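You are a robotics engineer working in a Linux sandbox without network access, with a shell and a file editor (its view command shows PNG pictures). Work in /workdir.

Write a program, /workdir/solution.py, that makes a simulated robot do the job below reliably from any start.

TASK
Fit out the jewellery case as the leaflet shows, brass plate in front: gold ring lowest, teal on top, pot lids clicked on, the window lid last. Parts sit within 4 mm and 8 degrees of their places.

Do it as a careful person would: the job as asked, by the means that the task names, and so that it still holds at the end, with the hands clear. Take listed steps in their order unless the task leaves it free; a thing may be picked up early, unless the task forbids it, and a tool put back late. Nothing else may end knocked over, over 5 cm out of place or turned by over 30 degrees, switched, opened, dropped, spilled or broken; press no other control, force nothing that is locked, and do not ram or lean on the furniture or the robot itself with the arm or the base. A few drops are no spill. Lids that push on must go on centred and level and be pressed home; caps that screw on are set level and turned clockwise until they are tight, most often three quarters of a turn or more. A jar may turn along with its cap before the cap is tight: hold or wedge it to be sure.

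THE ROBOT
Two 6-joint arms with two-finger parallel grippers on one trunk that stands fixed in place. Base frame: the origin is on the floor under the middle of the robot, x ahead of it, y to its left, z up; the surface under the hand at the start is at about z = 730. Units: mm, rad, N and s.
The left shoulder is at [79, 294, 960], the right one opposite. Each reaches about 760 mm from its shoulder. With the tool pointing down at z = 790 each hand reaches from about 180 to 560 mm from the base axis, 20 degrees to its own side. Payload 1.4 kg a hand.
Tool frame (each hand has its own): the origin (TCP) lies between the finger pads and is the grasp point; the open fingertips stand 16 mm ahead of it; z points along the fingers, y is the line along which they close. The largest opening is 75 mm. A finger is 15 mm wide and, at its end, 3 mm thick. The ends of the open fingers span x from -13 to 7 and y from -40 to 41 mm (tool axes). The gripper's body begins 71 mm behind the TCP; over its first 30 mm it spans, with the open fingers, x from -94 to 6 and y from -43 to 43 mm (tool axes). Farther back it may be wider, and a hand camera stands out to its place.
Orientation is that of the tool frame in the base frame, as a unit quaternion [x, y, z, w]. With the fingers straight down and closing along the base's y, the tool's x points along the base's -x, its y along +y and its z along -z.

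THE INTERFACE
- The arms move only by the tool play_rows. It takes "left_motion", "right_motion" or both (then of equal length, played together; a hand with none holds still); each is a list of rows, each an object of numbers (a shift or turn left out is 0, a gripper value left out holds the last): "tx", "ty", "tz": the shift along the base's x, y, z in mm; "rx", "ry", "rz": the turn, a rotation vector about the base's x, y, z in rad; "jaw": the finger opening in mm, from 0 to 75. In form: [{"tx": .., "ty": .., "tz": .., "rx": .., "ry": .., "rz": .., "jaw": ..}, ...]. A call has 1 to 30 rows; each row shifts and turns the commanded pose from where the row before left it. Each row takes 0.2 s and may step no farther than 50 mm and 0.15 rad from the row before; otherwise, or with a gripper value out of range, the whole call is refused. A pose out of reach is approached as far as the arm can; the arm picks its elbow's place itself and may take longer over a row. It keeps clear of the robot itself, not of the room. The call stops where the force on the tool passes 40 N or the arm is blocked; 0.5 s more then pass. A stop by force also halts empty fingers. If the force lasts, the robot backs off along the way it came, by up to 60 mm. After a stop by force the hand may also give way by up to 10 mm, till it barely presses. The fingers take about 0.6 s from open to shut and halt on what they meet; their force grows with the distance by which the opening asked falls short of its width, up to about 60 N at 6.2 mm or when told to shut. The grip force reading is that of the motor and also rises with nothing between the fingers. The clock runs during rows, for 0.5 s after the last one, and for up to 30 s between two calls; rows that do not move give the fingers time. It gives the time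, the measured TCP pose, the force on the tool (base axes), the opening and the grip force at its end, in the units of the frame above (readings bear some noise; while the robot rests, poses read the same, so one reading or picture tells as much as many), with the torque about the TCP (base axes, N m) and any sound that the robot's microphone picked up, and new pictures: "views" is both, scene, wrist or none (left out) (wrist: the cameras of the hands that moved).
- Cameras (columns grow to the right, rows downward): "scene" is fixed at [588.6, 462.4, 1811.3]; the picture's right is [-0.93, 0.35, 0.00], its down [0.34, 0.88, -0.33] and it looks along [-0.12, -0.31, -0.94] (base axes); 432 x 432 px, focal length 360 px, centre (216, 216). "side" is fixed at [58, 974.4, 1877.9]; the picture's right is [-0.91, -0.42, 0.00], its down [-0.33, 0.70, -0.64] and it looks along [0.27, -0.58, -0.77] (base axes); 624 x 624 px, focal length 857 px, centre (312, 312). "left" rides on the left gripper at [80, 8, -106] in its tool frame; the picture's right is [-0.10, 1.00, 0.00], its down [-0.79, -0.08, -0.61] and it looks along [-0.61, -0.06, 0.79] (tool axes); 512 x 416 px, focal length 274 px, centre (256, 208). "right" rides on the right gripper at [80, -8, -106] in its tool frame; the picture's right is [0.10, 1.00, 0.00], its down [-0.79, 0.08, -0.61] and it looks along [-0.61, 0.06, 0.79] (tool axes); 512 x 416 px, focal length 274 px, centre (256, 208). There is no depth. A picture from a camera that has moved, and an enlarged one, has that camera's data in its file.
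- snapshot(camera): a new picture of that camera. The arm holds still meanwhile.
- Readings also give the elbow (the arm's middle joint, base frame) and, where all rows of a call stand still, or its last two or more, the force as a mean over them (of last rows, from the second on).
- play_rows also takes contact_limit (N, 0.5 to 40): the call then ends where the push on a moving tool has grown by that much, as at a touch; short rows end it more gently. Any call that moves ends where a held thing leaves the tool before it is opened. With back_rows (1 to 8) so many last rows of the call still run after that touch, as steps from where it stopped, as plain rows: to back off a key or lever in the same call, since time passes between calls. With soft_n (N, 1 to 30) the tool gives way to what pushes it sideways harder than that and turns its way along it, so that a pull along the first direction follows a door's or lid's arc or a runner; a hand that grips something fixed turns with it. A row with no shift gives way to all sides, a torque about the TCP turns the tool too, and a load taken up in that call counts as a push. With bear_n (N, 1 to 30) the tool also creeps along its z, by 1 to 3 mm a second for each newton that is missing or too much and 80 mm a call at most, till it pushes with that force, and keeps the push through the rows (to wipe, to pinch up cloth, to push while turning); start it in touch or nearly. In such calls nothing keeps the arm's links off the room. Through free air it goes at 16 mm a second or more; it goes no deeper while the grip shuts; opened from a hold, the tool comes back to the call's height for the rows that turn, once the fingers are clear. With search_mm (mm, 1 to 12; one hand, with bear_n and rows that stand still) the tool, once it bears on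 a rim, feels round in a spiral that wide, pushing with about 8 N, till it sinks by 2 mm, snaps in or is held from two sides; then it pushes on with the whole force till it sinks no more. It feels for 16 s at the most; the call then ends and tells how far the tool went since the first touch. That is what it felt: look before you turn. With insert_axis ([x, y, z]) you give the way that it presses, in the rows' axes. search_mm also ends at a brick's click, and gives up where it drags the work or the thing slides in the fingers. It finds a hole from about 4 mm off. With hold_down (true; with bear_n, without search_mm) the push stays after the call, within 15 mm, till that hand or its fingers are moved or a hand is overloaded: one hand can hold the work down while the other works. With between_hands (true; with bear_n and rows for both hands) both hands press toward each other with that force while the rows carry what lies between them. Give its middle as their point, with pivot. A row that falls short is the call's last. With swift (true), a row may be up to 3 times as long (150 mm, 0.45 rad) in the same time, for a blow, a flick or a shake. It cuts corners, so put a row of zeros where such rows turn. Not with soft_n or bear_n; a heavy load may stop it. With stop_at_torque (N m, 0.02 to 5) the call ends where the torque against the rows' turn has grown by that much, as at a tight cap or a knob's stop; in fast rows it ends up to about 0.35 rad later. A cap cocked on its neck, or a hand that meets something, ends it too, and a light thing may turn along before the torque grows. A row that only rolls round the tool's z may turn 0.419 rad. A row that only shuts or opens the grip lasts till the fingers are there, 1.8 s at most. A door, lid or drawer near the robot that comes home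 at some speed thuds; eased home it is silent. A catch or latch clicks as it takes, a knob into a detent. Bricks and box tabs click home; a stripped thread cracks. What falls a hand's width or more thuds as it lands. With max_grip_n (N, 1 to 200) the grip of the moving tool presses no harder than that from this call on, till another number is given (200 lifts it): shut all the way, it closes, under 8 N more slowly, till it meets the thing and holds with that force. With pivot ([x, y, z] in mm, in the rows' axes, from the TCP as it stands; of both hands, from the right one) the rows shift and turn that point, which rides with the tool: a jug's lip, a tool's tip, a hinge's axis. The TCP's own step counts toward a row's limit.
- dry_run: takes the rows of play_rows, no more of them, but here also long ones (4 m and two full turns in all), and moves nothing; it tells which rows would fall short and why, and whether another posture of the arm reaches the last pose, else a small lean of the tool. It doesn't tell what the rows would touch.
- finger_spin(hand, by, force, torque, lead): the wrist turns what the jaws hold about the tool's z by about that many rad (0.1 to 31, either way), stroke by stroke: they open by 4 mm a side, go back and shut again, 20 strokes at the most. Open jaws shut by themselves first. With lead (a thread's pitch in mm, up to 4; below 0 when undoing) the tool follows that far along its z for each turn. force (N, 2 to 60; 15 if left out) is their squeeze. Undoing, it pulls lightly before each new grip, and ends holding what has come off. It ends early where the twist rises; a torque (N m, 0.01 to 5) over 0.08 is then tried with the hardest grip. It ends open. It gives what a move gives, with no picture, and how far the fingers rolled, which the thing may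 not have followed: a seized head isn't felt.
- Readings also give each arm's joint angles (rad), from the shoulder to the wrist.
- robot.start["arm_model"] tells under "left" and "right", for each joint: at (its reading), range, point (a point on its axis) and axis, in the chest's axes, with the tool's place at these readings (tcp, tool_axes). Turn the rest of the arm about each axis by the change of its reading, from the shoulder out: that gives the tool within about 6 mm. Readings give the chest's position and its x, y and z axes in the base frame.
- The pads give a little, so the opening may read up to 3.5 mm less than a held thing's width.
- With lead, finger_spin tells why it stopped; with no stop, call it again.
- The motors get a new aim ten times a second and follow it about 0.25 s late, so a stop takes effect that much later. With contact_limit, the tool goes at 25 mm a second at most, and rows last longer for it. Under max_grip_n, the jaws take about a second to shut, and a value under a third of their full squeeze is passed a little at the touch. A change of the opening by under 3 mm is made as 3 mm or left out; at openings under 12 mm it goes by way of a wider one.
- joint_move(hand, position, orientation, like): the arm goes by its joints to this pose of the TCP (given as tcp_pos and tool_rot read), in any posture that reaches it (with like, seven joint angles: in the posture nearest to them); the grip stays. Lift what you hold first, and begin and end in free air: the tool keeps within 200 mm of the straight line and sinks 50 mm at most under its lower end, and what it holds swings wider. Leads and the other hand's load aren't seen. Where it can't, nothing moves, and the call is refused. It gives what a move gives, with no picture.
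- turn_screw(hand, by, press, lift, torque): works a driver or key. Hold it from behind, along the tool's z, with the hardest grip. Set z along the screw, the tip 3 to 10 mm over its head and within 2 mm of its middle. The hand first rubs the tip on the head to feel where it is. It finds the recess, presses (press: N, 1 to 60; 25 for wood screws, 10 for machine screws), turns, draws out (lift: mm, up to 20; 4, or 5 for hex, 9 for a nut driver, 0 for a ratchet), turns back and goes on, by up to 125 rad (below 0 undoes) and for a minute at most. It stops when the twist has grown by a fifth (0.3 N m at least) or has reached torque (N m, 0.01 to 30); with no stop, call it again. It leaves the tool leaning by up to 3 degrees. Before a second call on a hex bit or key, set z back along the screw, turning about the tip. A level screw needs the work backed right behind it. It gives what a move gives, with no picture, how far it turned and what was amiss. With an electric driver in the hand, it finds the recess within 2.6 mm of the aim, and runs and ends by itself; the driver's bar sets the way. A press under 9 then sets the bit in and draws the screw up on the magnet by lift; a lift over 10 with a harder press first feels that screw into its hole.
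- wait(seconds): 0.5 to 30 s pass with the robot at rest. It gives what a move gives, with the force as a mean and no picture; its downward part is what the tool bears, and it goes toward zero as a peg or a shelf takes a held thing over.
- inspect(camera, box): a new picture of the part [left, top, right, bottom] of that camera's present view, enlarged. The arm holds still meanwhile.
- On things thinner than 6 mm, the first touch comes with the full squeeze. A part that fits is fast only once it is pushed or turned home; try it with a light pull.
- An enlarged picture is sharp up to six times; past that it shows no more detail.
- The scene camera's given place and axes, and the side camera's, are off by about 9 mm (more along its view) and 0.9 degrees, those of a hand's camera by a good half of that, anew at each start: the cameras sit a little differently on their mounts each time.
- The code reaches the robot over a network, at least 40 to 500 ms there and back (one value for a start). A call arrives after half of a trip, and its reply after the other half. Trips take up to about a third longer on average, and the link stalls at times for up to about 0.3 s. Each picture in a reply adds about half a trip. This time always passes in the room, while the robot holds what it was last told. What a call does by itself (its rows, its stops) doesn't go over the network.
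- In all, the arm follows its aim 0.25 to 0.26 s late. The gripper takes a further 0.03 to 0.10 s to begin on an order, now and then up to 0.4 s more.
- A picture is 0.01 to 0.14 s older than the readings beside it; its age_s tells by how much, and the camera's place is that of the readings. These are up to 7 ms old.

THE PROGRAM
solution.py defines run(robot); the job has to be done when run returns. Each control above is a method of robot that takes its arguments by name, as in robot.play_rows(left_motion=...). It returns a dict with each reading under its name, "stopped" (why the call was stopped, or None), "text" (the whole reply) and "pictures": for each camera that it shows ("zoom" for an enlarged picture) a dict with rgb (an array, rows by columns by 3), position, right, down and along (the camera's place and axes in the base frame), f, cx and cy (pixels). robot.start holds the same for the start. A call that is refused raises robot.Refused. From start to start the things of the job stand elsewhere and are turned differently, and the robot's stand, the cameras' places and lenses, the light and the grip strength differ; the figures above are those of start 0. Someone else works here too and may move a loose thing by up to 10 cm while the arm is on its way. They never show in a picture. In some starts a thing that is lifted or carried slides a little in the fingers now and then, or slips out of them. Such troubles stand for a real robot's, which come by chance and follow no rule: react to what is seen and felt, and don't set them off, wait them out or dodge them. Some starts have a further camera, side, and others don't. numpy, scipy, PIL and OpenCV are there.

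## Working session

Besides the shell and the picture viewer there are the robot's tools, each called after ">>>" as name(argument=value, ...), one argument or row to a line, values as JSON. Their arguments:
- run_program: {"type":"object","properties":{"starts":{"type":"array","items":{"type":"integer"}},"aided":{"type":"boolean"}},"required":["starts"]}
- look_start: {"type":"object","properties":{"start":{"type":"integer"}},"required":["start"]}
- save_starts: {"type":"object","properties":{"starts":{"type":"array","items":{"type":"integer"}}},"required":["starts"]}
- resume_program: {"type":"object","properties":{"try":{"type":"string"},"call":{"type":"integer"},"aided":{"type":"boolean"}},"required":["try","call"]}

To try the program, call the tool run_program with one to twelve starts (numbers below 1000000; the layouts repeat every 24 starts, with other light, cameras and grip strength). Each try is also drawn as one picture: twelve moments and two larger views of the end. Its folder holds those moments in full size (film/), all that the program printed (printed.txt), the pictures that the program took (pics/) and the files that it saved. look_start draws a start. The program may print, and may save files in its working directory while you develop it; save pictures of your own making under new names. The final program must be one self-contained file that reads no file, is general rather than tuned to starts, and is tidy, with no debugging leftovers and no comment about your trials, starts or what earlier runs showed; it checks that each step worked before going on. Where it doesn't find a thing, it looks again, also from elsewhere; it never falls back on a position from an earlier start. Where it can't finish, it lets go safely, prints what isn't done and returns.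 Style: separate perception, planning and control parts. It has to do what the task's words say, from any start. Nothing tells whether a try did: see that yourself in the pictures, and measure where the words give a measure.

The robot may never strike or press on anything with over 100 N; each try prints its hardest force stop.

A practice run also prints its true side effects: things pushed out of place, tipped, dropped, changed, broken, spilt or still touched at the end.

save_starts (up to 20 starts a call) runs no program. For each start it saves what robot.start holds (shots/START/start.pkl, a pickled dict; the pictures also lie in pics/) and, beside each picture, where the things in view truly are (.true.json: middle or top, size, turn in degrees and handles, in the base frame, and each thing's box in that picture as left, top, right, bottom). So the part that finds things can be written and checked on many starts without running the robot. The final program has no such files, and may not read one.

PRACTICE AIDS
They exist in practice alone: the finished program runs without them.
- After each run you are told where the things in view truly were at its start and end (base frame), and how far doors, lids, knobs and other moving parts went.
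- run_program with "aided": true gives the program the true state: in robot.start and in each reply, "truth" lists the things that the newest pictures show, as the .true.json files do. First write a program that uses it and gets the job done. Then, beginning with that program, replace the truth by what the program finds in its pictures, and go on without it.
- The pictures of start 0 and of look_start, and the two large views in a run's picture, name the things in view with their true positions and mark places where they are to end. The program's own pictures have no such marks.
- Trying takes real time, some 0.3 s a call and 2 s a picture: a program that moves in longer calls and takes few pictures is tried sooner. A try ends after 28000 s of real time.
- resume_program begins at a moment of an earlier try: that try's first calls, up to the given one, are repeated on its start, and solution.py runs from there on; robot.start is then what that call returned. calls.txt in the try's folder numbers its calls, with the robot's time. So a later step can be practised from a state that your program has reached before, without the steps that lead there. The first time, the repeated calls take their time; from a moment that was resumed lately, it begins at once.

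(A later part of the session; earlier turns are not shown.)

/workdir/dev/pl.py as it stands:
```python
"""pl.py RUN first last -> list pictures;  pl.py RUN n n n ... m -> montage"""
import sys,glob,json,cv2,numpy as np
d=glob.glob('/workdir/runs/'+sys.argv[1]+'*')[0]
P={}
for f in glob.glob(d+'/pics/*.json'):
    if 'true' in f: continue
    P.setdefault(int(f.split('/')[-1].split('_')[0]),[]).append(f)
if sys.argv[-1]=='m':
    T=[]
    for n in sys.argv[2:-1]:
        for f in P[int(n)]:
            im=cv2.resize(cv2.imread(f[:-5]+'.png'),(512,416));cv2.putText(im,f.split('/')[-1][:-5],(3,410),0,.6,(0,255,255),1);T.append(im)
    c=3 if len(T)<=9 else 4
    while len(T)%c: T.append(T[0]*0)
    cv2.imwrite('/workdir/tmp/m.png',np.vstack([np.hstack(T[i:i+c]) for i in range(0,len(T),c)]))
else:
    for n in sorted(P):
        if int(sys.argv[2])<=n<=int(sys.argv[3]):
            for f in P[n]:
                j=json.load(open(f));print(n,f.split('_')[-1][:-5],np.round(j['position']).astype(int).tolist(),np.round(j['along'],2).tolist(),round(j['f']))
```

```bash
cd /workdir && cat dev/plan24.py; cat dev/lib.py | head -60; python3 dev/pl.py 042_start173 0 9999 | tail -42
```

```text
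exec(open('/workdir/dev/lib.py').read())
class FH:
    def __init__(s,st,side): s.side=side;s.kinematics=Kinematics(st,side)
def scene_of(n):
    st=pickle.load(open(f'/workdir/shots/{n}/start.pkl','rb'));T={}
    for f in glob.glob(f'/workdir/shots/{n}/pics/*.true.json'):
        for t in json.load(open(f))['things']: T[(t['name'],tuple(t['centre']))]=t
    T=list(T.values());c=[t for t in T if 'case' in t['name']][0]
    sc=Scene(standing(c['centre'][0]+1,c['centre'][1],MAT,(c['yaw']+90)*DEG))
    sc.rack=Body(RACK,sc.case@shift([-150,280,0]))
    for p in sc.parts:
        if p.kind is POT_LID: p.pose=sc.case@shift([-150,{'red':-185,'green':-272,'white':-358}[p.colour],0]);continue
        key={'ring post':'post','ring roll':'roll'}.get(p.name,p.name).split()
        t=[t for t in T if all(k in t['name'].split() for k in key)]
        if not t: print('missing',p.name);p.pose=sc.case@shift([-100,-300,0]);continue
        t=t[0];T.remove(t);yaw=t['yaw']*DEG+(np.pi/2 if p.kind in(ROLL,WINDOW_LID) else 0)
        p.pose=standing(*t['centre'][:2],t['foot_top_z'][0],yaw);p.racked='divider' in p.name
        if p.kind is ROLL and t['foot_top_z'][1]-t['foot_top_z'][0]<28: p.pose=p.pose@ROLL.rests[1]
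    return st,sc
def describe(m,p,sc):
    t=p.pose@m.start@m.grasp.pose;g=(m.release if m.halt else destination(sc,p)@m.release)
    rel='halt(%d,%d)t%d'%(*g[:2,3],tilt_of(g)/DEG) if m.halt else 'h%d t%d'%(lowest(p.shape,m.release)+.5,tilt_of(m.release)/DEG+.5)
    mis=min(norm(difference(m.start@tw,np.eye(4))[3:]) for tw in p.kind.twins)/DEG
    return '%s%s w%d o%d s%d/%d%s %s c%.1f'%(m.hand.side[0].upper(),'',m.grasp.width,m.opening,np.arccos(min(1,-t[2,2]))/DEG+.5,np.arccos(min(1,-(g@m.grasp.pose)[2,2]))/DEG+.5,' mis%d'%mis if mis>1 else '',rel,m.cost)+' b%.2f/%.2f'%tuple(m.hand.kinematics.solve(x)[0][2]-m.hand.kinematics.straight for x in(t,g@m.grasp.pose))
if __name__=='__main__':
  verbose=len(sys.argv)<4
  for n in map(int,sys.argv[1:]):
    st,sc=scene_of(n);hands=[FH(st,s) for s in('left','right')];t0=time.time();out=[];cnt=0
    order_by_reach(hands,sc)
    for p in sc.parts:
        line=[];c0=0
        try:
            for k in range(5):
                m=plan_move(hands,sc,p)
                while not m:
                    b=find_blocker(hands,sc,p)
                    if not b: raise Trouble()
                    mb=plan_move(hands,sc,b,aside=True);line.append('ASIDE '+b.name+' '+describe(mb,b,sc));b.pose=mb.release;c0=50;m=plan_move(hands,sc,p)
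                line.append(describe(m,p,sc));cnt+=1;c0=max(c0,m.cost-4*m.halt)
                if not m.halt: break
                g=m.release
                if tilt_of(g)<.7: g=standing(*g[:2,3],MAT,yaw_of(g))
                p.pose=g
        except Trouble as e: line.append('FAIL');c0=99
        p.pose=destination(sc,p);p.inside=True
        if verbose or c0>11: out.append('   %s: %s'%(p.name,' | '.join(line)))
    print(n,sc.case[:2,3],cnt,'moves %.0fs'%(time.time()-t0));print('\n'.join(out),flush=True)
import glob,pickle,sys,time,json
for _f in sorted(glob.glob('/workdir/src/*.py')): exec(compile(open(_f).read(),_f,'exec'))
def log(*a): print(*a)
np.set_printoptions(precision=1,suppress=True,linewidth=200)
def draw(view,items,k=2,box=None):
    im=cv2.resize(np.ascontiguousarray(view.rgb[:,:,::-1]),None,fx=k,fy=k,interpolation=cv2.INTER_CUBIC)
    for o in items:
        for p in (o.pixels if hasattr(o,'pixels') else o): cv2.circle(im,tuple(int(round(((c+.5)*k-.5)*16)) for c in p),14,(0,255,255),-1,cv2.LINE_AA,4)
    if box is not None:
        b=(np.array(box)*k).astype(int).clip(0);im=im[b[1]:b[3],b[0]:b[2]]
    return im
def mont(ims,cols,f='/workdir/tmp/m.png',w=None):
    if w: ims=[cv2.resize(i,(w,max(1,i.shape[0]*w//i.shape[1])),interpolation=cv2.INTER_AREA if w<i.shape[1] else cv2.INTER_CUBIC) for i in ims]
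    H=max(i.shape[0] for i in ims);W=max(i.shape[1] for i in ims)
    ims=[np.pad(i,((0,H-i.shape[0]+2),(0,W-i.shape[1]+2),(0,0))) for i in ims]
    while len(ims)%cols: ims.append(ims[0]*0)
    cv2.imwrite(f,np.vstack([np.hstack(ims[i:i+cols]) for i in range(0,len(ims),cols)]))
def label(im,t):
    im=np.ascontiguousarray(im);cv2.putText(im,t,(3,14),0,.5,(0,0,0),3);cv2.putText(im,t,(3,14),0,.5,(255,255,255),1);return im
def bundle(make,x0,xsig,groups,iters=4,reach=3,log=print):
    """groups: list of dict(views=[(view,arg,others)],pose,expected,prior); make(x,arg)->Shape"""
    x=np.array(x0,float);n=len(x);xsig=np.array(xsig,float)
    for it in range(iters):
        rc=reach[it] if np.ndim(reach) else reach
        H=np.diag(xsig**-2);b=H@(np.array(x0)-x);parts=[];res=[]
        for g in groups:
            A=[];T=[];W=[]
            for v,arg,others in g['views']:
                o=v.outline(make(x,arg),g['pose'],others)
                if len(o.points)<5: continue
                off,w=v.edges_near(o.pixels,o.normals,rc);sg=rc/2-.55
                ag=w*np.exp(-.5*(off/sg)**2);sh=ag/(ag.sum(1,keepdims=True)+.15);ww=sh.sum(1);t=(sh*off).sum(1)/(ww+1e-9)
                Jp=v.sensitivity(o.points,o.normals,g['pose'][:3,3]);Jx=np.zeros((len(t),n))
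                for k in range(n):
                    xx=x.copy();xx[k]+=1e-3;o2=v.outline(make(xx,arg),g['pose'],others)
                    d=o2.pixels[None]-o.pixels[:,None];j=norm(d,axis=2).argmin(1);d=d[np.arange(len(j)),j]
                    Jx[:,k]=np.where(norm(d,axis=1)<.05,(d*o.normals).sum(1)/1e-3,0)
                A.append(np.c_[Jx,Jp]);T.append(t);W.append(ww);res.append((t,ww))
            if not A: parts.append(None);continue
            A=np.vstack(A);T=np.concatenate(T);W=np.concatenate(W)/1.4**2
            N=A.T@(A*W[:,None]);r=A.T@(W*T);N[n:,n:]+=g['prior'];r[n:]+=g['prior']@difference(g['expected'],g['pose'])
            Ci=np.linalg.inv(N[n:,n:]);H+=N[:n,:n]-N[:n,n:]@Ci@N[n:,:n];b+=r[:n]-N[:n,n:]@Ci@r[n:];parts.append((Ci,N[n:,:n],r[n:]))
        dx=np.linalg.solve(H,b);x+=dx
        for g,p in zip(groups,parts):
            if p: g['pose']=nudged(g['pose'],p[0]@(p[2]-p[1]@dx))
        t=np.concatenate([r[0] for r in res]);w=np.concatenate([r[1] for r in res])
        log(it,'rms',round(np.sqrt((w*t*t).sum()/w.sum()),3),'w',round(w.mean(),2),x)
    log('sd',np.sqrt(np.diag(np.linalg.inv(H))))
    return x
443 zoom [509, 219, 877] [0.91, -0.15, -0.39] 553
449 left [508, 215, 878] [0.91, -0.16, -0.37] 274
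450 zoom [508, 215, 878] [0.91, -0.16, -0.37] 553
455 left [506, 214, 880] [0.92, -0.15, -0.37] 274
456 zoom [506, 214, 880] [0.92, -0.15, -0.37] 553
464 left [504, 215, 861] [0.92, -0.15, -0.36] 274
465 zoom [504, 215, 861] [0.92, -0.15, -0.36] 553
476 left [514, 219, 829] [0.9, -0.16, -0.41] 274
477 zoom [514, 219, 829] [0.9, -0.16, -0.41] 553
484 left [512, 211, 826] [0.91, -0.16, -0.37] 274
485 zoom [512, 211, 826] [0.91, -0.16, -0.37] 553
491 left [565, 157, 958] [0.49, 0.46, -0.74] 274
492 zoom [565, 157, 958] [0.49, 0.46, -0.74] 838
494 right [577, -397, 844] [0.88, 0.48, -0.03] 274
497 zoom [576, -404, 794] [0.87, 0.48, -0.03] 526
510 right [611, -219, 857] [0.62, -0.78, -0.1] 274
514 zoom [613, -218, 808] [0.61, -0.78, -0.12] 534
523 right [572, -398, 838] [0.89, 0.46, -0.04] 274
526 zoom [576, -394, 797] [0.89, 0.45, -0.04] 526
534 right [618, -214, 863] [0.59, -0.8, -0.1] 274
538 zoom [617, -213, 804] [0.58, -0.81, -0.11] 528
552 right [586, -251, 857] [0.83, -0.54, -0.12] 274
555 zoom [588, -247, 808] [0.81, -0.57, -0.11] 533
568 right [287, 155, 852] [0.81, 0.59, -0.01] 274
570 right [279, 146, 838] [0.8, 0.58, 0.14] 274
584 left [300, 172, 880] [0.82, 0.42, -0.39] 274
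587 zoom [302, 174, 836] [0.81, 0.43, -0.39] 573
601 left [614, 179, 896] [0.07, -0.91, -0.41] 274
602 zoom [614, 179, 896] [0.07, -0.91, -0.41] 553
607 left [618, 174, 892] [0.1, -0.92, -0.39] 274
608 zoom [618, 174, 892] [0.1, -0.92, -0.39] 553
618 left [617, 177, 852] [0.07, -0.9, -0.42] 274
619 zoom [617, 177, 852] [0.07, -0.9, -0.42] 553
624 left [619, 180, 843] [0.07, -0.91, -0.4] 274
625 zoom [619, 180, 843] [0.07, -0.91, -0.4] 553
630 left [568, 82, 977] [0.06, -0.44, -0.9] 274
631 zoom [568, 82, 977] [0.06, -0.44, -0.9] 883
635 right [625, -186, 837] [0.98, 0.17, 0.11] 274
636 right [624, -195, 854] [0.98, 0.14, 0.1] 274
639 zoom [622, -198, 778] [0.98, 0.16, 0.06] 509
642 right [629, -223, 848] [0.94, 0.33, 0.12] 274
643 right [632, -235, 842] [0.9, 0.4, 0.16] 274
```

```bash
cd /workdir && python3 dev/pl.py 042_start169 0 9999 | sed -n 150,235p | awk '{printf "%s | ", $0; if (NR%2==0) print ""}'
```

```text
452 zoom [501, -3, 970] [0.64, -0.42, -0.64] 883 | 454 right [572, -125, 956] [0.0, 0.64, -0.77] 274 | 
455 zoom [572, -125, 956] [0.0, 0.64, -0.77] 826 | 458 right [572, -127, 967] [0.0, 0.64, -0.77] 274 | 
459 zoom [572, -127, 967] [0.0, 0.64, -0.77] 857 | 461 right [501, -3, 961] [0.64, -0.42, -0.64] 274 | 
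462 zoom [501, -3, 961] [0.64, -0.42, -0.64] 851 | 
```

```bash
cd /workdir && python3 dev/pl.py 042_start173 494 497 526 555 635 636 639 642 643 m; (timeout 200 python3 dev/plan24.py 5 1)
```

```text
5 [595. 130.] 23 moves 32s
   long divider: L w5 o25 s15/17 h21 t9 c5.7 b0.95/0.73
   short divider: L w5 o25 s30/30 h0 t0 c1.3 b1.56/0.95
   short divider: L w5 o25 s23/23 h0 t0 c0.8 b1.75/0.96
   ring post: L w15 o35 s23/33 h0 t12 c0.8 b2.01/0.79
   ring roll: R w21 o41 s45/45 halt(410,245)t0 c7.9 b2.30/0.76 | L w21 o41 s30/32 h0 t13 c3.0 b1.84/0.83
   ring roll: R w71 o75 s45/45 halt(410,245)t0 c11.1 b1.00/0.78 | L w21 o41 s30/32 h0 t13 c2.2 b2.10/0.84
   pillow: R w62 o75 s50/50 halt(410,245)t0 c16.3 b0.62/0.93 | L w44 o64 s30/38 h18 t24 c8.2 b2.11/0.78
   ring roll: R w71 o75 s58/50 mis7 halt(410,245)t0 c34.2 b0.50/0.95 | L w21 o41 s30/30 h16 t0 c9.4 b2.10/0.76
   gold ring: L w24 o44 s38/38 h3 t0 c3.6 b1.95/0.89
   silver ring: L w24 o44 s38/38 h3 t0 c3.0 b1.79/0.93
   teal ring: L w24 o44 s38/38 h3 t0 c2.7 b2.02/0.92
   green pot: L w44 o64 s38/26 h0 t12 c1.8 b0.71/0.89
   red pot: R w44 o64 s15/15 halt(410,20)t0 c3.6 b0.89/1.14 | L w44 o64 s8/20 h0 t12 c0.4 b1.08/0.89
   white pot: L w44 o64 s50/39 h0 t12 c3.4 b0.72/1.47
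   green pot lid: L w44 o64 s30/30 h0 t0 c2.3 b0.76/0.95
   red pot lid: L w44 o64 s23/23 h0 t0 c1.2 b1.03/0.82
   white pot lid: L w44 o64 s45/45 h0 t0 c5.0 b0.69/0.77
   window lid: L w22 o42 s30/30 h0 t0 c0.9 b0.88/0.88
1 [545.  30.] 21 moves 38s
   long divider: L w5 o25 s23/23 h0 t0 c3.0 b1.43/0.78
   short divider: L w5 o25 s30/30 h0 t0 c1.6 b1.75/0.86
   short divider: L w5 o25 s15/15 h0 t0 c0.8 b1.98/0.75
   ring post: L w15 o35 s23/32 h0 t12 c0.7 b2.13/0.84
   pillow: R w44 o64 s23/27 h12 t16 c5.9 b0.83/0.79
   ring roll: R w21 o41 s24/23 mis7 halt(405,115)t0 c8.4 b0.76/0.85 | L w21 o41 s30/32 h0 t13 c2.5 b1.74/0.82
   ring roll: R w21 o41 s30/30 halt(405,115)t0 c7.3 b0.71/1.11 | L w21 o41 s23/26 h0 t13 c2.0 b1.66/0.79
   ring roll: R w21 o41 s37/38 halt(405,175)t0 c14.2 b0.72/1.03 | L w21 o41 s30/30 h16 t0 c9.3 b1.91/0.93
   gold ring: L w24 o44 s30/30 h3 t0 c2.7 b1.81/0.71
   silver ring: L w24 o44 s30/30 h3 t0 c2.7 b1.42/0.70
   teal ring: L w24 o44 s38/38 h3 t0 c2.7 b2.05/1.00
   green pot: R w44 o64 s8/19 h0 t12 c0.6 b0.97/0.94
   red pot: R w44 o64 s15/27 h0 t12 c0.7 b1.35/0.82
   white pot: R w44 o64 s45/35 h0 t12 c2.7 b2.01/0.80
   green pot lid: R w44 o64 s15/15 h0 t0 c1.2 b1.90/0.78
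   red pot lid: L w44 o64 s30/30 h0 t0 c1.6 b0.96/0.89
   white pot lid: R w44 o64 s38/38 h0 t0 c3.4 b2.36/0.76
   window lid: L w22 o42 s30/30 h0 t0 c0.9 b1.32/0.95
```

View /workdir/tmp/m.png

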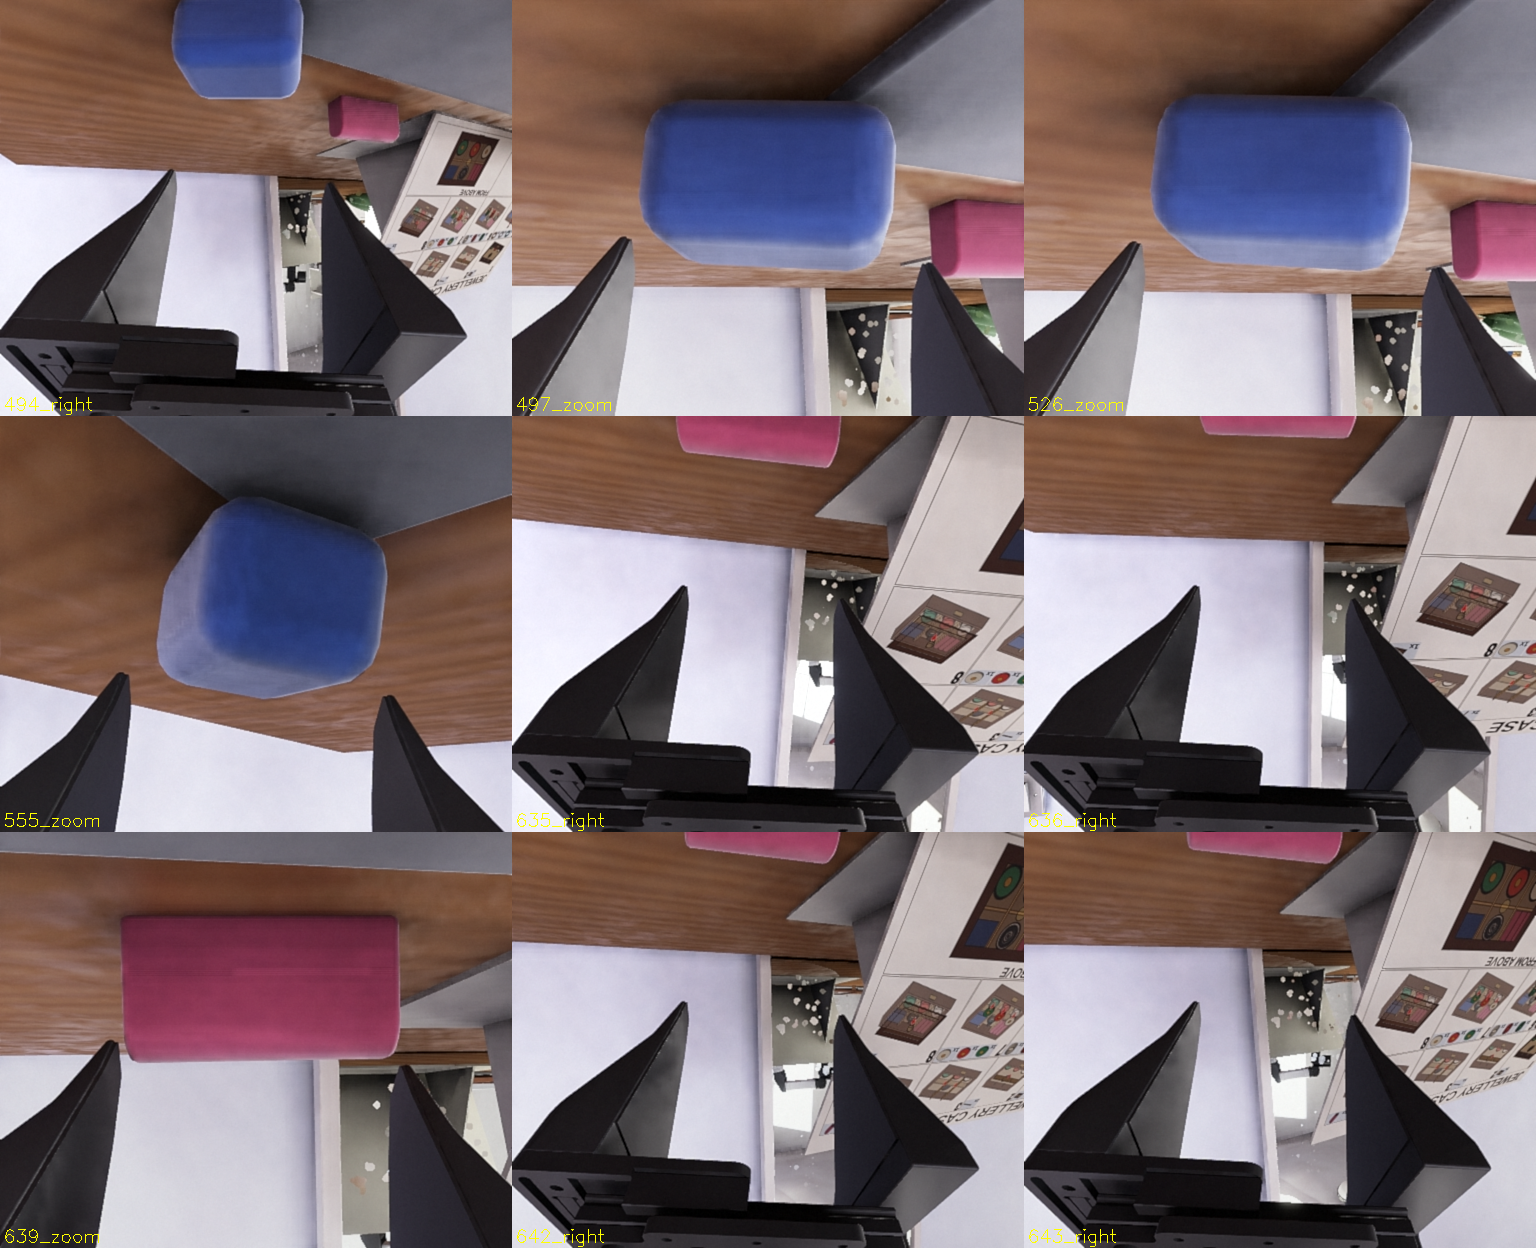

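```bash
cd /workdir && python3 dev/pl.py 042_start169 225 330 | awk '{printf "%s | ", $0; if (NR%2==0) print ""}'; for d in runs/*; do s=${d##*start}; if [ $((s%24)) = 5 -o $((s%24)) = 1 ]; then echo -n "$d "; fi; done
```

```text
225 zoom [584, -202, 994] [-0.28, 0.94, -0.19] 647 | 232 left [404, 70, 883] [0.84, -0.08, -0.53] 274 | 
233 zoom [584, -200, 994] [-0.28, 0.94, -0.19] 671 | 243 left [405, 69, 877] [0.84, -0.08, -0.53] 274 | 
244 zoom [585, -200, 994] [-0.28, 0.94, -0.19] 678 | 247 left [406, 72, 888] [0.83, -0.08, -0.55] 274 | 
248 zoom [585, -199, 994] [-0.28, 0.94, -0.19] 668 | 258 left [409, 72, 876] [0.83, -0.09, -0.56] 274 | 
259 zoom [585, -199, 994] [-0.28, 0.94, -0.19] 678 | 271 left [407, 66, 856] [0.82, -0.07, -0.56] 274 | 
272 zoom [586, -198, 993] [-0.29, 0.94, -0.19] 702 | 280 left [504, 88, 983] [-0.18, -0.33, -0.93] 274 | 
281 zoom [504, 88, 984] [-0.18, -0.33, -0.93] 634 | 282 left [246, 202, 896] [0.59, -0.67, -0.46] 274 | 
283 left [232, 187, 894] [0.74, -0.49, -0.45] 274 | 286 zoom [232, 186, 861] [0.73, -0.5, -0.46] 590 | 
295 left [512, 130, 912] [0.49, -0.79, -0.37] 274 | 296 zoom [512, 130, 912] [0.49, -0.79, -0.37] 553 | 
299 left [510, 126, 899] [0.5, -0.78, -0.39] 274 | 300 zoom [510, 126, 899] [0.5, -0.78, -0.39] 553 | 
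308 left [510, 123, 854] [0.51, -0.76, -0.41] 274 | 310 zoom [510, 123, 854] [0.51, -0.76, -0.41] 553 | 
317 left [505, 117, 847] [0.54, -0.74, -0.4] 274 | 318 zoom [505, 117, 847] [0.54, -0.74, -0.4] 553 | 
322 left [503, 119, 848] [0.54, -0.74, -0.4] 274 | 323 zoom [503, 119, 848] [0.54, -0.74, -0.4] 553 | 
328 left [509, 89, 1021] [0.1, -0.49, -0.87] 274 | 329 zoom [509, 89, 1021] [0.1, -0.49, -0.87] 1032 | 
runs/006_start5 runs/008_start1 runs/011_start1 runs/013_start1 runs/016_start5 runs/025_start1 runs/026_start1 runs/027_start1 runs/028_start1 runs/029_start1 runs/030_start1 runs/031_start25 runs/032_start53 runs/033_start73 runs/034_start97 runs/042_start169 runs/042_start173 
```

```bash
cd /workdir && cat src/40_survey.py | sed -n 95,180p; grep -n "def locate" -A32 src/30_view.py
```

```text
        rivals = [other for other in tried if norm(apply(other, part.shape.core.mean(0)) - apply(pose, part.shape.core.mean(0))) < 20]
        if len(tried) >= count or len(rivals) >= len(part.kind.rests) or any(abs(tilt_of(other) - tilt_of(pose)) < 0.5 for other in rivals):
            continue
        tried.append(pose)
        worths = view_worth(views, apply(pose, part.shape.core[None, :30]), others)[:, 0]
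        best = [k for k in np.argsort(-worths)[:3] if worths[k] > max(0.2, 0.4 * worths.max())]
        results = [locate(views[k], part, pose, 10, others, 3 / part.kind.radius) for k in best]
        if results:
            scores = np.array([score for score, _ in results])
            found.append(((scores.max() + scores.mean()) / 2, results[(scores * worths[best] ** 0.3).argmax()][1].pose))
    return found


def find_parts(views, scene, parts, area, swing=np.pi, anywhere=False):
    """Give those of the parts a pose that the views show in an area of the table (or even in the case); returns the others."""
    for part in parts:
        part.pose = None
    others, finds = [Body(CASE, scene.case)], []
    for _, alike in itertools.groupby(parts, lambda part: (part.kind, part.colour)):
        alike = list(alike)
        finds += [(score, pose, alike) for score, pose in candidates(views, alike[0], area, swing, others, 2 + 2 * len(alike) * len(alike[0].kind.rests))]
    for score, pose, alike in sorted(finds, key=lambda item: -item[0]):
        if alike: log('  find', alike[0].name, round(score * 100), pose[:3, 3], round(tilt_of(pose) / DEG)) #dev
        if alike and score > 0.42 and overlap(alike[0], pose, scene.bodies()) < 0.2 and (anywhere or not scene.within_case(pose)):
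            alike.pop(0).pose = pose
    return [part for part in parts if part.pose is None]


def fit_case(views, scene, others=(), but=None, reach=12):
    """The fit of the case with its contents, within so many mm of where it was last seen."""
    shape, prior = scene.filled_case(but), belief([8, 8, 6, 0.015, 0.015, 0.03])
    poses = [scene.case @ turn(Z * yaw) for yaw in span(reach / 400, 0.03)]
    fits = settle(views[:1], shape, poses, grid(span(reach, 1.5), span(reach, 1.5), span(min(reach, 6), 3)), 1.5, prior, others, keep=2)
    best = max(fits, key=lambda fit: fit.support)
    return refine(views, shape, best.pose, prior, others, reaches=(3.5, 2.5)) if len(views) > 1 else best


def likely_rests(part, place):
    """The ways in which a part tends to come to rest at its place: poses, how sure their height and tilt are, and a start."""
    rests = [] if part.kind.snug else [([place], 0.7, 0.02, 0.12)]
    if part.kind is ROLL and not part.onto:
        side = np.sign(part.place[1, 3] - CELL_Y)
        rests.append(([place @ turn(X * side * 0.3, -10.5 * side * Y)], 1, 0.08, 0.05))
    if part.kind.releases is NESTING:
        perched = [place @ turn(Z * yaw) @ shift(-1.5 * Y) @ turn(-X * 7 * DEG, 22 * Y) for yaw in np.arange(12) * np.pi / 6]
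        rests += [([place], 2, 0.005, 0.1), (perched, 2, 0.02, 0.05)]
    return rests


def fit_seated(views, part, scene):
    """The fit of a part in the case, and its score: in a likely way of resting, at its last pose, or else aside of that or higher up."""
    kind, others, results = part.kind, scene.bodies(but=part), []
    trials = [(4, [0], *rest) for rest in likely_rests(part, scene.case @ part.place)]
    trials += [(reach, heights, [part.pose], 3, 0.03 if kind.round else 0.1, 0) for reach, heights in ((4, [0, 3]), (14, np.arange(0, 37, 3)))]
    for reach, heights, poses, sinking, tilt, start in trials:
        if reach > 4 and max(score for _, score, _ in results) > 0.5:
            break
        step, prior = 1.5 if reach > 4 else 1.0, belief([6, 6, sinking, tilt, tilt, 0.1])
        poses = [pose @ turn(Z * yaw) for pose in poses for yaw in span(0.02 * reach * (not kind.round), 2.5 * step / kind.radius)]
        for fit in settle(views, part.shape, poses, grid(span(reach, step), span(reach, step), heights), step, prior, others):
            scores = [appraise(view, part, fit, others, GLARE) for view in views]
            results.append((np.mean(scores) + start, max(scores), fit))
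    return max(results, key=lambda item: item[0])[1:]


def brings_pot(views, lid, scene):
    """Whether the pot of a lifted lid hangs on it rather than stands in the case."""
    pot, prior = lid.onto[0], belief([1.5, 1.5, 3, 0.05, 0.05, 0.1])
    stands, hangs = (refine(views, pot.shape, pose, prior, scene.bodies(but=pot), reaches=(6, 4, 3)).support
                     for pose in (pot.pose, lid.pose @ inverse(LIDDED)))
    return hangs > stands + 0.1


def fit_load(views, part, tool, guess, others, slide):
    """The fit of a held part that may have slid by some mm between the pads, and its score."""
    poses = [turn(tool[:3, 1] * angle, tool[:3, 3]) @ guess for angle in span(slide / 35, 2.0 / part.kind.radius)]
    prior = belief([2.5, 0.5, 2.5, 0.015, 0.06, 0.02], tool)
    fits = [refine(views, part.shape, guess, prior, others, reaches=(6, 4, 3, 2.5))]
    fits += settle(views, part.shape, poses, grid(span(slide, 1), [0], span(slide, 1)) @ tool[:3, :3].T, 1, prior, others, keep=2)
    best = int(np.argmax([fit.support + 0.02 * (fit is fits[0]) for fit in fits]))
    return max(appraise(view, part, fits[best], others, GLARE) for view in views), fits[best]
```

```bash
cd /workdir && python3 dev/pl.py 042_start169 330 385 | awk '{printf "%s | ", $0; if (NR%2==0) print ""}'; sed -n 1,95p src/40_survey.py
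```

```text
333 right [497, -540, 892] [0.26, 0.84, -0.47] 274 | 334 right [503, -544, 888] [0.22, 0.87, -0.43] 274 | 
337 zoom [499, -548, 837] [0.21, 0.9, -0.38] 567 | 352 right [565, -167, 908] [0.07, 0.87, -0.48] 274 | 
353 zoom [565, -166, 908] [0.08, 0.87, -0.48] 548 | 354 right [565, -172, 900] [0.09, 0.88, -0.47] 274 | 
355 zoom [565, -172, 900] [0.09, 0.88, -0.47] 548 | 360 right [564, -170, 883] [0.11, 0.88, -0.47] 274 | 
361 zoom [564, -170, 883] [0.11, 0.88, -0.47] 548 | 372 right [562, -172, 842] [0.11, 0.88, -0.46] 274 | 
373 zoom [562, -172, 841] [0.11, 0.88, -0.46] 548 | 378 right [566, -167, 847] [0.1, 0.86, -0.5] 274 | 
379 zoom [566, -167, 847] [0.1, 0.86, -0.5] 548 | 384 right [548, -97, 962] [-0.0, 0.64, -0.77] 274 | 
385 zoom [548, -97, 962] [-0.0, 0.64, -0.77] 820 | 
def find_fingers(view, hand):
    """The fit of the open fingers in the hand's own picture."""
    shape, tool = Gripper(hand.gap).edges(), hand.pose
    bare = View(hand.picture, view.camera)
    offsets = grid(span(9, 1), span(9, 1), span(12, 3)) @ view.camera[:3, :3].T
    scores = bare.match(bare.outline(shape, tool), offsets, 1.5)
    prior = belief([5, 5, 5, 0.008, 0.008, 0.008])
    return refine([bare], shape, shift(offsets[scores.argmax()]) @ tool, prior, expected=tool)


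def find_case(view, guess, reach, swing, shape=CASE):
    """The fit of the case near a guess, in a picture whose camera may be some degrees off."""
    tile = min(reach, 60)
    poses = [shift([x, y, 0]) @ guess @ turn(Z * yaw)
             for x, y in grid(*[span(reach, 2 * tile)] * 2) for yaw in span(swing, 0.05)]
    found = sweep([view], shape, poses, grid(span(tile, 3), span(tile, 3), [0]), 3, keep=6)
    prior = belief([40, 40, 25, 0.1, 0.1, 0.1])
    fits = [refine([view], shape, pose, prior, reaches=(12, 9, 6, 4, 3, 2.5)) for _, pose in found]
    return max(fits, key=lambda fit: fit.support * fit.count / (fit.count + 60))



# Glare can wash a colour out, so it counts for little where a part is expected anyway.
GLARE = 0.3


def appraise(view, part, fit, others, doubt):
    """How surely a fitted pose is that of the part, from 0 to 1: by its edges, less a doubt if the colour is wrong."""
    core = apply(fit.pose, part.shape.core)
    seen = view.sees(core, others, border=1)
    if seen.sum() < 5:
        return 0.0
    colour = view.likeness(part.colour, core[seen]).mean()
    return fit.support * fit.count / (fit.count + 8) * (1 - doubt * max(0.0, 1 - colour / 0.7))


def locate(view, part, guess, reach, others, swing=0.0, doubt=1.0):
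    """The best fit of a part that rests within so many mm and rad of a guess, and its score."""
    scale, size = view.scale(guess[:3, 3]), part.kind.radius
    step = max(1.5 / scale, reach / 14)
    centre = apply(guess, part.shape.core.mean(0))
    poses = [turn(Z * yaw, centre) @ guess for yaw in span(swing * (not part.kind.round or tilt_of(guess) > 0.15), 2.5 * step / size)]
    prior = belief([10, 10, 4, part.kind.wobble, part.kind.wobble, 0.15])
    fits = settle([view], part.shape, poses, grid(span(reach, step), span(reach, step), span(4, 4)), step, prior, others)
    return max(((appraise(view, part, fit, others, doubt), fit) for fit in fits), key=lambda item: item[0])


def surroundings(pose):
    """The area of the table, as a pose and half sizes, into which a thing may have been moved."""
    return standing(*pose[:2, 3], MAT, np.arctan2(pose[1, 0], pose[0, 0])), (120, 120)


def view_worth(views, points, others):
    """How well each view shows each group of points."""
    return np.array([view.sees(points.reshape(-1, 3), others).reshape(points.shape[:2]).mean(1) ** 3 * view.scale(points.mean(1))
                     for view in views])


def hunches(views, part, area, swing, others):
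    """Poses, best first, at which edges and colour suggest a part in an area (pose, half sizes) of the table."""
    kind, (middle, halves) = part.kind, area
    tile, step = np.clip(kind.radius, 40, 100), np.clip(kind.radius / 15, 2, 4)
    spots = apply(middle, grid(span(halves[0] + tile / 2, tile), span(halves[1] + tile / 2, tile), [0]))
    worth = view_worth(views, spots[:, None] + grid(span(tile / 2, tile / 2), span(tile / 2, tile / 2), [15]), others)
    yaws = span(swing, min(2.5 * step / kind.radius, 0.6))
    attitudes = np.array([standing(0, 0, 0, yaw_of(middle) + yaw) @ rest for rest in kind.rests for yaw in yaws
                          if tilt_of(rest) > 0.1 or abs(yaw) <= np.pi / len(kind.twins)])
    cores = apply(attitudes, part.shape.core[:24])
    coarse, fine = (grid(span(tile / 2, each), span(tile / 2, each), [0]) for each in (min(10, kind.radius / 3), step))
    found = []
    for spot, worths in zip(spots, worth.T):
        for view in [views[k] for k in np.argsort(-worths)[:2] if worths[k] > 0.2]:
            if view.likeness(part.colour, spot + coarse + cores[0, :4, None]).max() < 0.5:
                continue
            colours = view.likeness(part.colour, spot + cores[:, None] + coarse[:, None]).mean(2).max(1)
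            for k in np.flatnonzero(colours > max(0.4, 0.8 * colours.max())):
                outline = view.outline(part.shape, shift(spot) @ attitudes[k], spacing=5.0)
                scores = (view.match(outline, fine, max(1, round(step * view.scale(spot)))) / (len(outline.points) + 12)
                          * np.minimum(view.likeness(part.colour, spot + cores[k] + fine[:, None]).mean(1) / 0.7, 1))
                found.append((scores.max(), shift(spot + fine[scores.argmax()]) @ attitudes[k]))
    return [pose for score, pose in sorted(found, key=lambda item: -item[0]) if score > 0.1]


def overlap(part, pose, bodies):
    """The share of a part at a pose that would be inside other bodies."""
    core = apply(pose, part.shape.core)
    return max([np.mean(body.distance(core, 2) < 0.5) for body in bodies], default=0)


def candidates(views, part, area, swing, others, count):
    """Scores and poses of the likeliest finds of a part, each tested in the views that show it best."""
    tried, found = [], []
    for pose in hunches(views, part, area, swing, others):
        rivals = [other for other in tried if norm(apply(other, part.shape.core.mean(0)) - apply(pose, part.shape.core.mean(0))) < 20]
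```

```bash
cd /workdir && python3 dev/pl.py 042_start169 337 355 361 373 379 384 385 425 433 m
```

```text
(no output)
```

View /workdir/tmp/m.png

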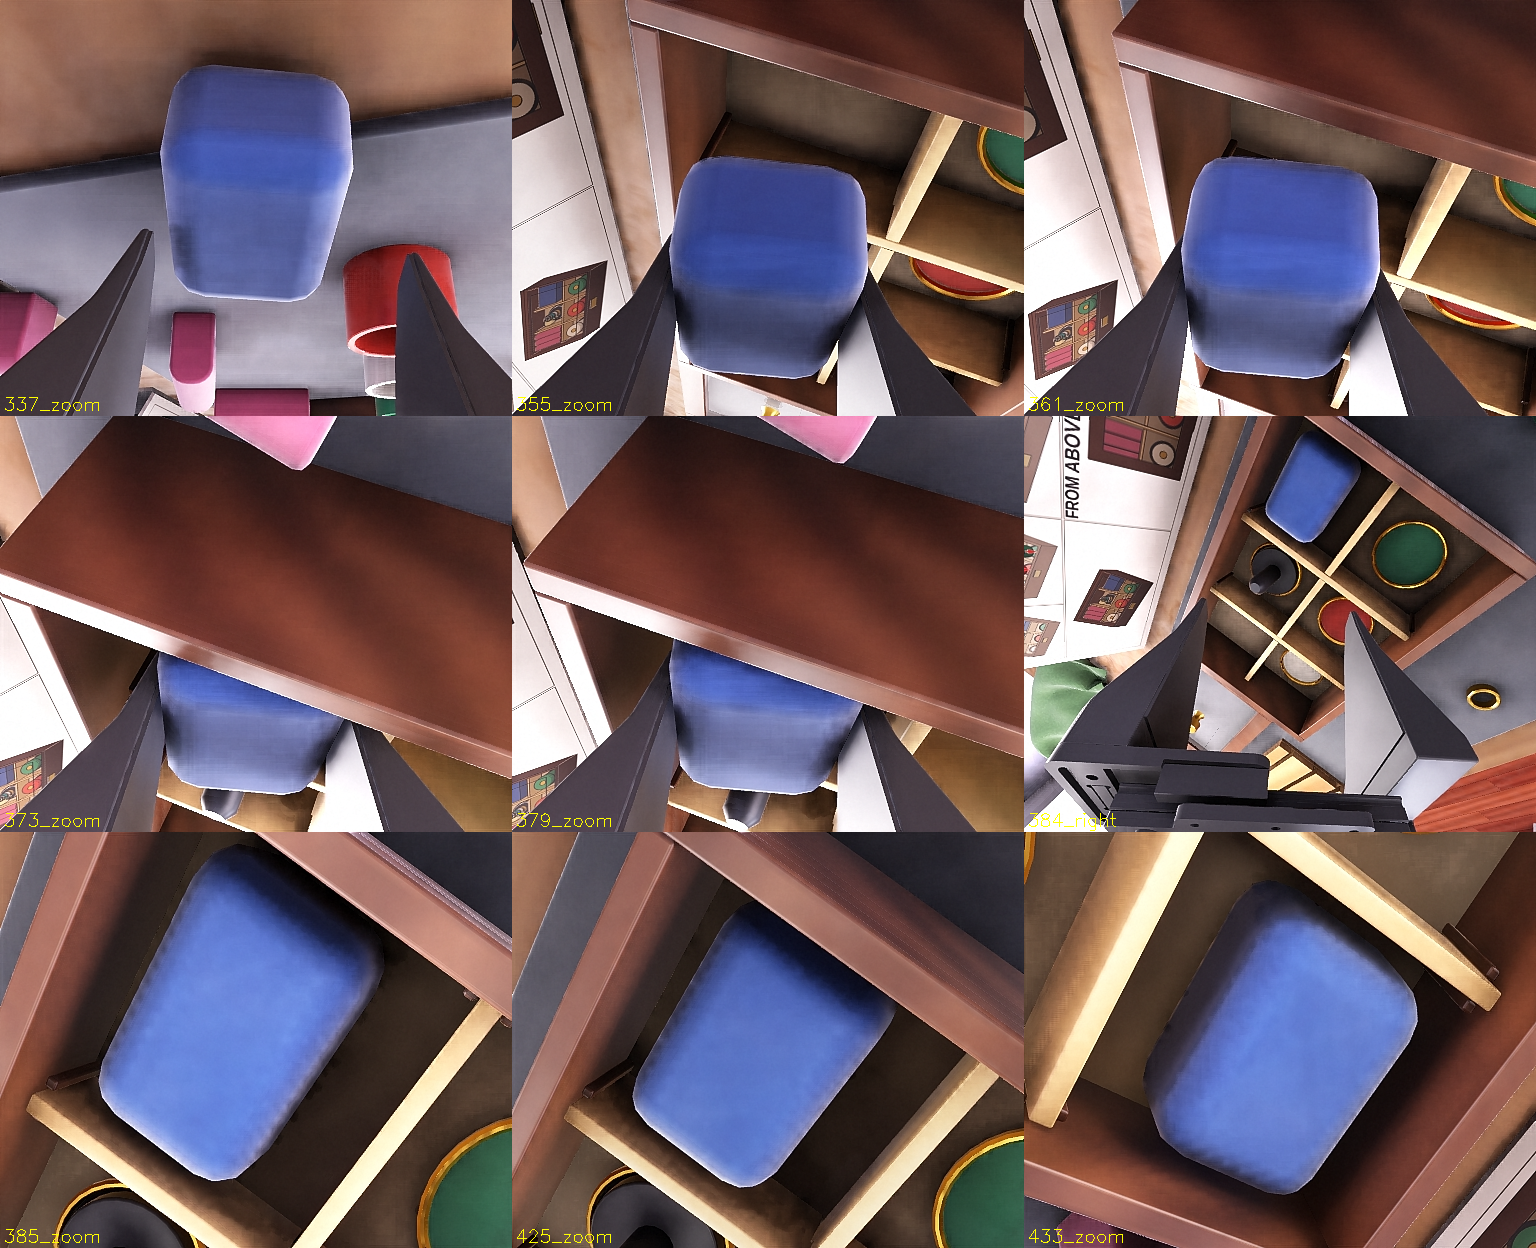

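```bash
cd /workdir; for d in runs/03[2-9]*; do f=$d/out.txt; [ -f $f ] || f=$d/printed.txt; grep -E "plan pillow|GATE pillow|examine pillow" $f | awk -v d=${d#runs/} '/plan/{p=$0} /GATE/{g=$0} /examine/{ if (g!="") {print d; print p; print g; print $0; g=""} }' | sed 's/  */ /g' | cut -c1-150 | paste - - - - ; done
```

```text
032_start48	300| plan pillow L w44 o64 s15/17 h0 t8 c2.2	341| GATE pillow 0 try 0 to -1.0: 3.1 3.1 [ 1.8 -0.1 3.1 -10.3 -49.9 2.1]	347| examine pillow left 73 114 [-1.6 -0.4 0.2 -0.5 0.2 -1.1]
032_start51	313| plan pillow L w44 o64 s22/24 h0 t8 c2.3	351| GATE pillow 0 try 0 to -1.0: 2.9 2.9 [ 1.0 -0.4 2.9 -8.3 -40.1 5.7]	357| examine pillow left 63 143 [-0.8 -1.5 -0.2 -0.7 0.4 1.6]
032_start53	685| plan pillow L w44 o64 s31/38 h18 t24 c8.3	720| GATE pillow 0 try 0 to -1.0: -0.6 -0.6 [ -1.0 1.0 -0.6 -19.8 -24.0 11.7]	726| examine pillow left 71 117 [-0.2 -2.1 2.0 -2.3 -0.9 -1.6]
032_start55	592| plan pillow R w44 o64 s21/23 h0 t8 c2.3	658| GATE pillow 0 try 2 to -1.0: 3.2 3.2 [ 0.8 0.3 3.2 28.8 -26.6 -6.1]	664| examine pillow right 65 112 [ 0.3 2.8 -0.1 -2.9 -0.6 -0.8]
032_start57	344| plan pillow R w44 o64 s5/11 h0 t8 c1.3	382| GATE pillow 0 try 0 to -1.0: 2.8 2.8 [ 1.3 1.3 2.8 23.9 -11.6 -0.1]	388| examine pillow right 68 147 [-0.1 1.6 -0.6 -0.2 -0.6 -0.4]
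032_start62	428| plan pillow R w44 o64 s27/31 h0 t8 c3.2	502| GATE pillow 0 try 3 to -1.0: 3.2 3.2 [ 1.3 0.2 3.2 -8.5 10.9 -5.9]	508| examine pillow right 77 134 [ 2.3 1.7 -0.3 -0.9 -0.7 -0.3]
034_start107	536| plan pillow L w44 o64 s21/24 h0 t8 c2.1	577| GATE pillow 0 try 0 to -1.0: 1.8 1.8 [ 1.1 -0.7 1.8 1.8 -12.1 1.0]	583| examine pillow left 82 95 [-2.1 -0.6 -0.0 -0.1 0.4 -1.8]
034_start109	579| plan pillow L w44 o64 s38/41 h12 t16 c7.1	614| GATE pillow 0 try 0 to -1.0: 2.3 2.3 [ 1.2 0.1 2.3 -14.6 -52.9 29.0]	620| examine pillow left 74 106 [ 1.2 0.2 0.6 -0.6 -1.0 1.6]
034_start112	258| plan pillow R w44 o64 s7/11 h0 t8 c1.6	298| GATE pillow 0 try 0 to -1.0: 2.0 2.0 [ -0.1 -0.9 2.0 1.4 -23.2 8.0]	304| examine pillow right 79 119 [-1.1 -0.6 -1.0 0.5 0.1 0.9]
034_start115	444| plan pillow L w44 o64 s23/33 h18 t24 c8.1	482| GATE pillow 0 try 0 to -1.0: -2.8 -2.8 [ -2.7 0.7 -2.8 -13.8 -52.8 -0.2]	488| examine pillow left 70 111 [ 1.5 -1.2 -0.3 -0.7 -0.1 -2.1]
034_start116	359| plan pillow L w44 o64 s8/11 h0 t8 c2.1	406| GATE pillow 0 try 0 to -1.0: 2.0 2.0 [ 5.8 -1.9 2.0 13.6 26.4 -9.2]	412| examine pillow left 70 106 [ 1.2 -2.0 1.4 -1.2 0.2 -0.8]
034_start97	284| plan pillow R w44 o64 s46/38 mis9 h6 t8 c7.5	321| GATE pillow 0 try 0 to -1.0: -1.9 -1.9 [-0.9 0.1 -1.9 -9.1 17.5 9.3]	327| examine pillow right 58 124 [-2.3 -3.1 1.9 -2.7 -2.7 2.3]
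038_start124	370| plan pillow R w44 o64 s35/38 h6 t8 c5.7	406| GATE pillow 0 try 0 to -1.0: -1.4 -1.4 [ 0.4 0.1 -1.4 20.3 -26.9 -16.5]	412| examine pillow right 48 124 [ 1.7 -1.6 0.8 -1.0 -1.1 -2.4] 0.51
038_start133	542| plan pillow L w44 o64 s38/41 h12 t16 c8.1	579| GATE pillow 0 try 0 to -1.0: -0.0 -0.0 [-4.5 1.5 -0.0 7.7 5.1 -9.7]	585| examine pillow left 64 151 [-3.1 1.0 -0.4 -0.8 0.2 -0.6] 0.82
038_start135	502| replan pillow L w44 o64 s23/24 h0 t0 c2.6	529| GATE pillow 0 try 0 to -1.0: 1.7 1.7 [ 0.0 -0.4 1.7 -5.7 -1.9 -10.2]	535| examine pillow left 84 93 [-2.7 -0.5 -0.6 0.2 0.2 -1.0] 0.66
038_start137	635| plan pillow L w44 o64 s30/38 h18 t24 c8.2	671| GATE pillow 0 try 0 to -1.0: -3.0 -3.0 [ -2.2 -0.3 -3.0 -19.6 -45.1 11.8]	677| examine pillow left 61 148 [ 0.2 -2.1 0.1 -0.9 -0.2 -0.8] 0.47
038_start139	358| plan pillow L w44 o64 s30/38 h18 t24 c8.6	397| GATE pillow 0 try 0 to -1.0: -6.0 -6.0 [-3.3 1.3 -6.0 36.6 35.7 8.9]	403| examine pillow left 76 110 [ 0.2 1.4 -0.5 -0.3 -0.2 -1.5] 0.38
038_start140	335| plan pillow L w44 o64 s15/17 h6 t8 c4.1	378| GATE pillow 0 try 0 to -1.0: -1.6 -1.6 [ -0.2 0.1 -1.6 33.0 40.9 -18.5]	384| examine pillow left 67 106 [ 0.4 -0.3 -0.6 -0.1 -0.2 -0.6] 0.11
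038_start141	358| plan pillow R w44 o64 s8/11 h0 t8 c1.7	403| GATE pillow 0 try 0 to -1.0: 1.3 1.3 [ 1.2 1.7 1.3 -25.7 19.3 -11.5]	411| examine pillow right 68 122 [ 1.3 1.7 -0.4 0.0 -1.0 -0.8] 0.48
038_start142	370| plan pillow L w44 o64 s24/33 h18 t24 c8.1	406| GATE pillow 0 try 0 to -1.0: -0.0 -0.0 [ 0.6 -0.1 -0.0 -1.7 3.6 3.6]	412| examine pillow left 58 148 [-1.0 -0.3 -0.6 -0.6 0.3 -0.2] 0.22
038_start143	441| plan pillow L w44 o64 s30/31 h0 t8 c3.7	484| GATE pillow 0 try 0 to -1.0: 3.1 3.1 [ 0.2 -0.4 3.1 -0.8 -45.7 8.5]	490| examine pillow left 65 111 [-1.2 -1.2 0.2 -0.0 -0.7 0.4] 0.48
039_start144	324| plan pillow L w44 o64 s23/24 h0 t8 c2.5	363| GATE pillow 0 try 0 to -1.0: 2.6 2.6 [ 1.1 0.1 2.6 -18.3 -23.4 -2.8]	369| examine pillow left 67 119 [-0.3 0.1 0.2 -1.2 -0.7 0.8] 0.20
039_start147	275| plan pillow L w44 o64 s25/24 h0 t8 c2.7	328| GATE pillow 0 try 1 to -1.0: 2.2 2.2 [ 2.6 -2.6 2.2 -4.4 -20.8 2.8]	334| examine pillow left 56 147 [ 0.9 -3.8 -0.2 1.3 0.8 0.9] 1.09
039_start147	336| plan pillow L w44 o48 s37/39 h0 t8 c12.4	377| GATE pillow 0 try 0 to -1.0: 1.5 1.5 [ 1.2 1.2 1.5 19.9 30.1 -7.5]	383| examine pillow left 63 135 [ 0.7 0.9 -0.1 -0.7 0.0 0.4] 0.32
039_start150	585| plan pillow L w44 o64 s30/34 h12 t16 c6.1	621| GATE pillow 0 try 0 to -1.0: -3.1 -3.1 [-1.5 1.0 -3.1 4.8 -7.8 -3.7]	627| examine pillow left 62 147 [-0.2 -0.1 0.2 -0.4 -0.6 -0.1] 0.12
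039_start151	467| plan pillow R w44 o64 s22/23 h0 t8 c2.9	614| GATE pillow 0 try 0 to -1.0: 0.3 0.3 [-2.4 0.2 0.3 -3.6 -5.7 -4.2]	620| examine pillow right 77 87 [-2.5 -1.1 0.5 0.3 -0.5 -0.4] 0.74
039_start151	623| plan pillow L w44 o54 s8/8 h0 t0 c3.4	666| GATE pillow 0 try 0 to -1.0: -0.6 -0.6 [ 0.0 0.4 -0.6 0.9 -12.4 6.3]	672| examine pillow left 84 97 [ 0.2 2.3 -0.4 0.5 0.1 0.7] 0.53
039_start152	374| plan pillow R w44 o64 s29/31 h0 t8 c3.0	518| GATE pillow 0 try 0 to -1.0: -2.3 -2.3 [ -2.2 0.2 -2.3 -13.5 43.9 14.9]	524| examine pillow right 76 121 [-1.2 0.9 -0.4 0.6 -0.8 1.0] 0.40
039_start154	693| plan pillow R w44 o64 s40/45 h12 t8 c8.4	732| GATE pillow 0 try 0 to -1.0: 0.6 0.6 [ 0.3 0.2 0.6 11.0 -60.0 -36.1]	738| examine pillow right 78 91 [-0.9 2.1 0.6 -0.1 -0.1 -1.0] 0.61
039_start156	346| plan pillow R w44 o64 s37/38 h6 t8 c5.1	385| GATE pillow 0 try 0 to -1.0: -3.1 -3.1 [ -0.3 -0.8 -3.1 21.2 -13.5 2.0]	391| examine pillow right 72 114 [-0.6 0.0 0.1 0.1 0.4 -0.6] 0.11
039_start158	335| plan pillow R w44 o64 s39/38 h6 t8 c4.8	376| GATE pillow 0 try 0 to -1.0: -3.0 -3.0 [ -1.3 -2.0 -3.0 28.9 -18.4 -10.7]	382| examine pillow right 69 118 [-0.4 0.5 0.7 0.0 -0.4 -0.9] 0.26
039_start162	339| replan pillow L w44 o64 s17/18 mis8 h0 t0 c3.8	368| GATE pillow 0 try 0 to -1.0: 0.6 0.6 [ 1.4 -0.5 0.6 -4.0 -39.3 2.5]	374| examine pillow left 81 94 [ 1.5 -0.7 -0.0 -0.4 0.1 -0.0] 0.41
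039_start165	363| plan pillow R w44 o64 s3/11 h0 t8 c1.7	400| GATE pillow 0 try 0 to -1.0: 2.2 2.2 [ 2.4 -0.1 2.2 -8.1 -27.8 -1.8]	406| examine pillow right 64 142 [ 0.2 -0.4 -0.2 -1.3 -0.3 -0.4] 0.17
```

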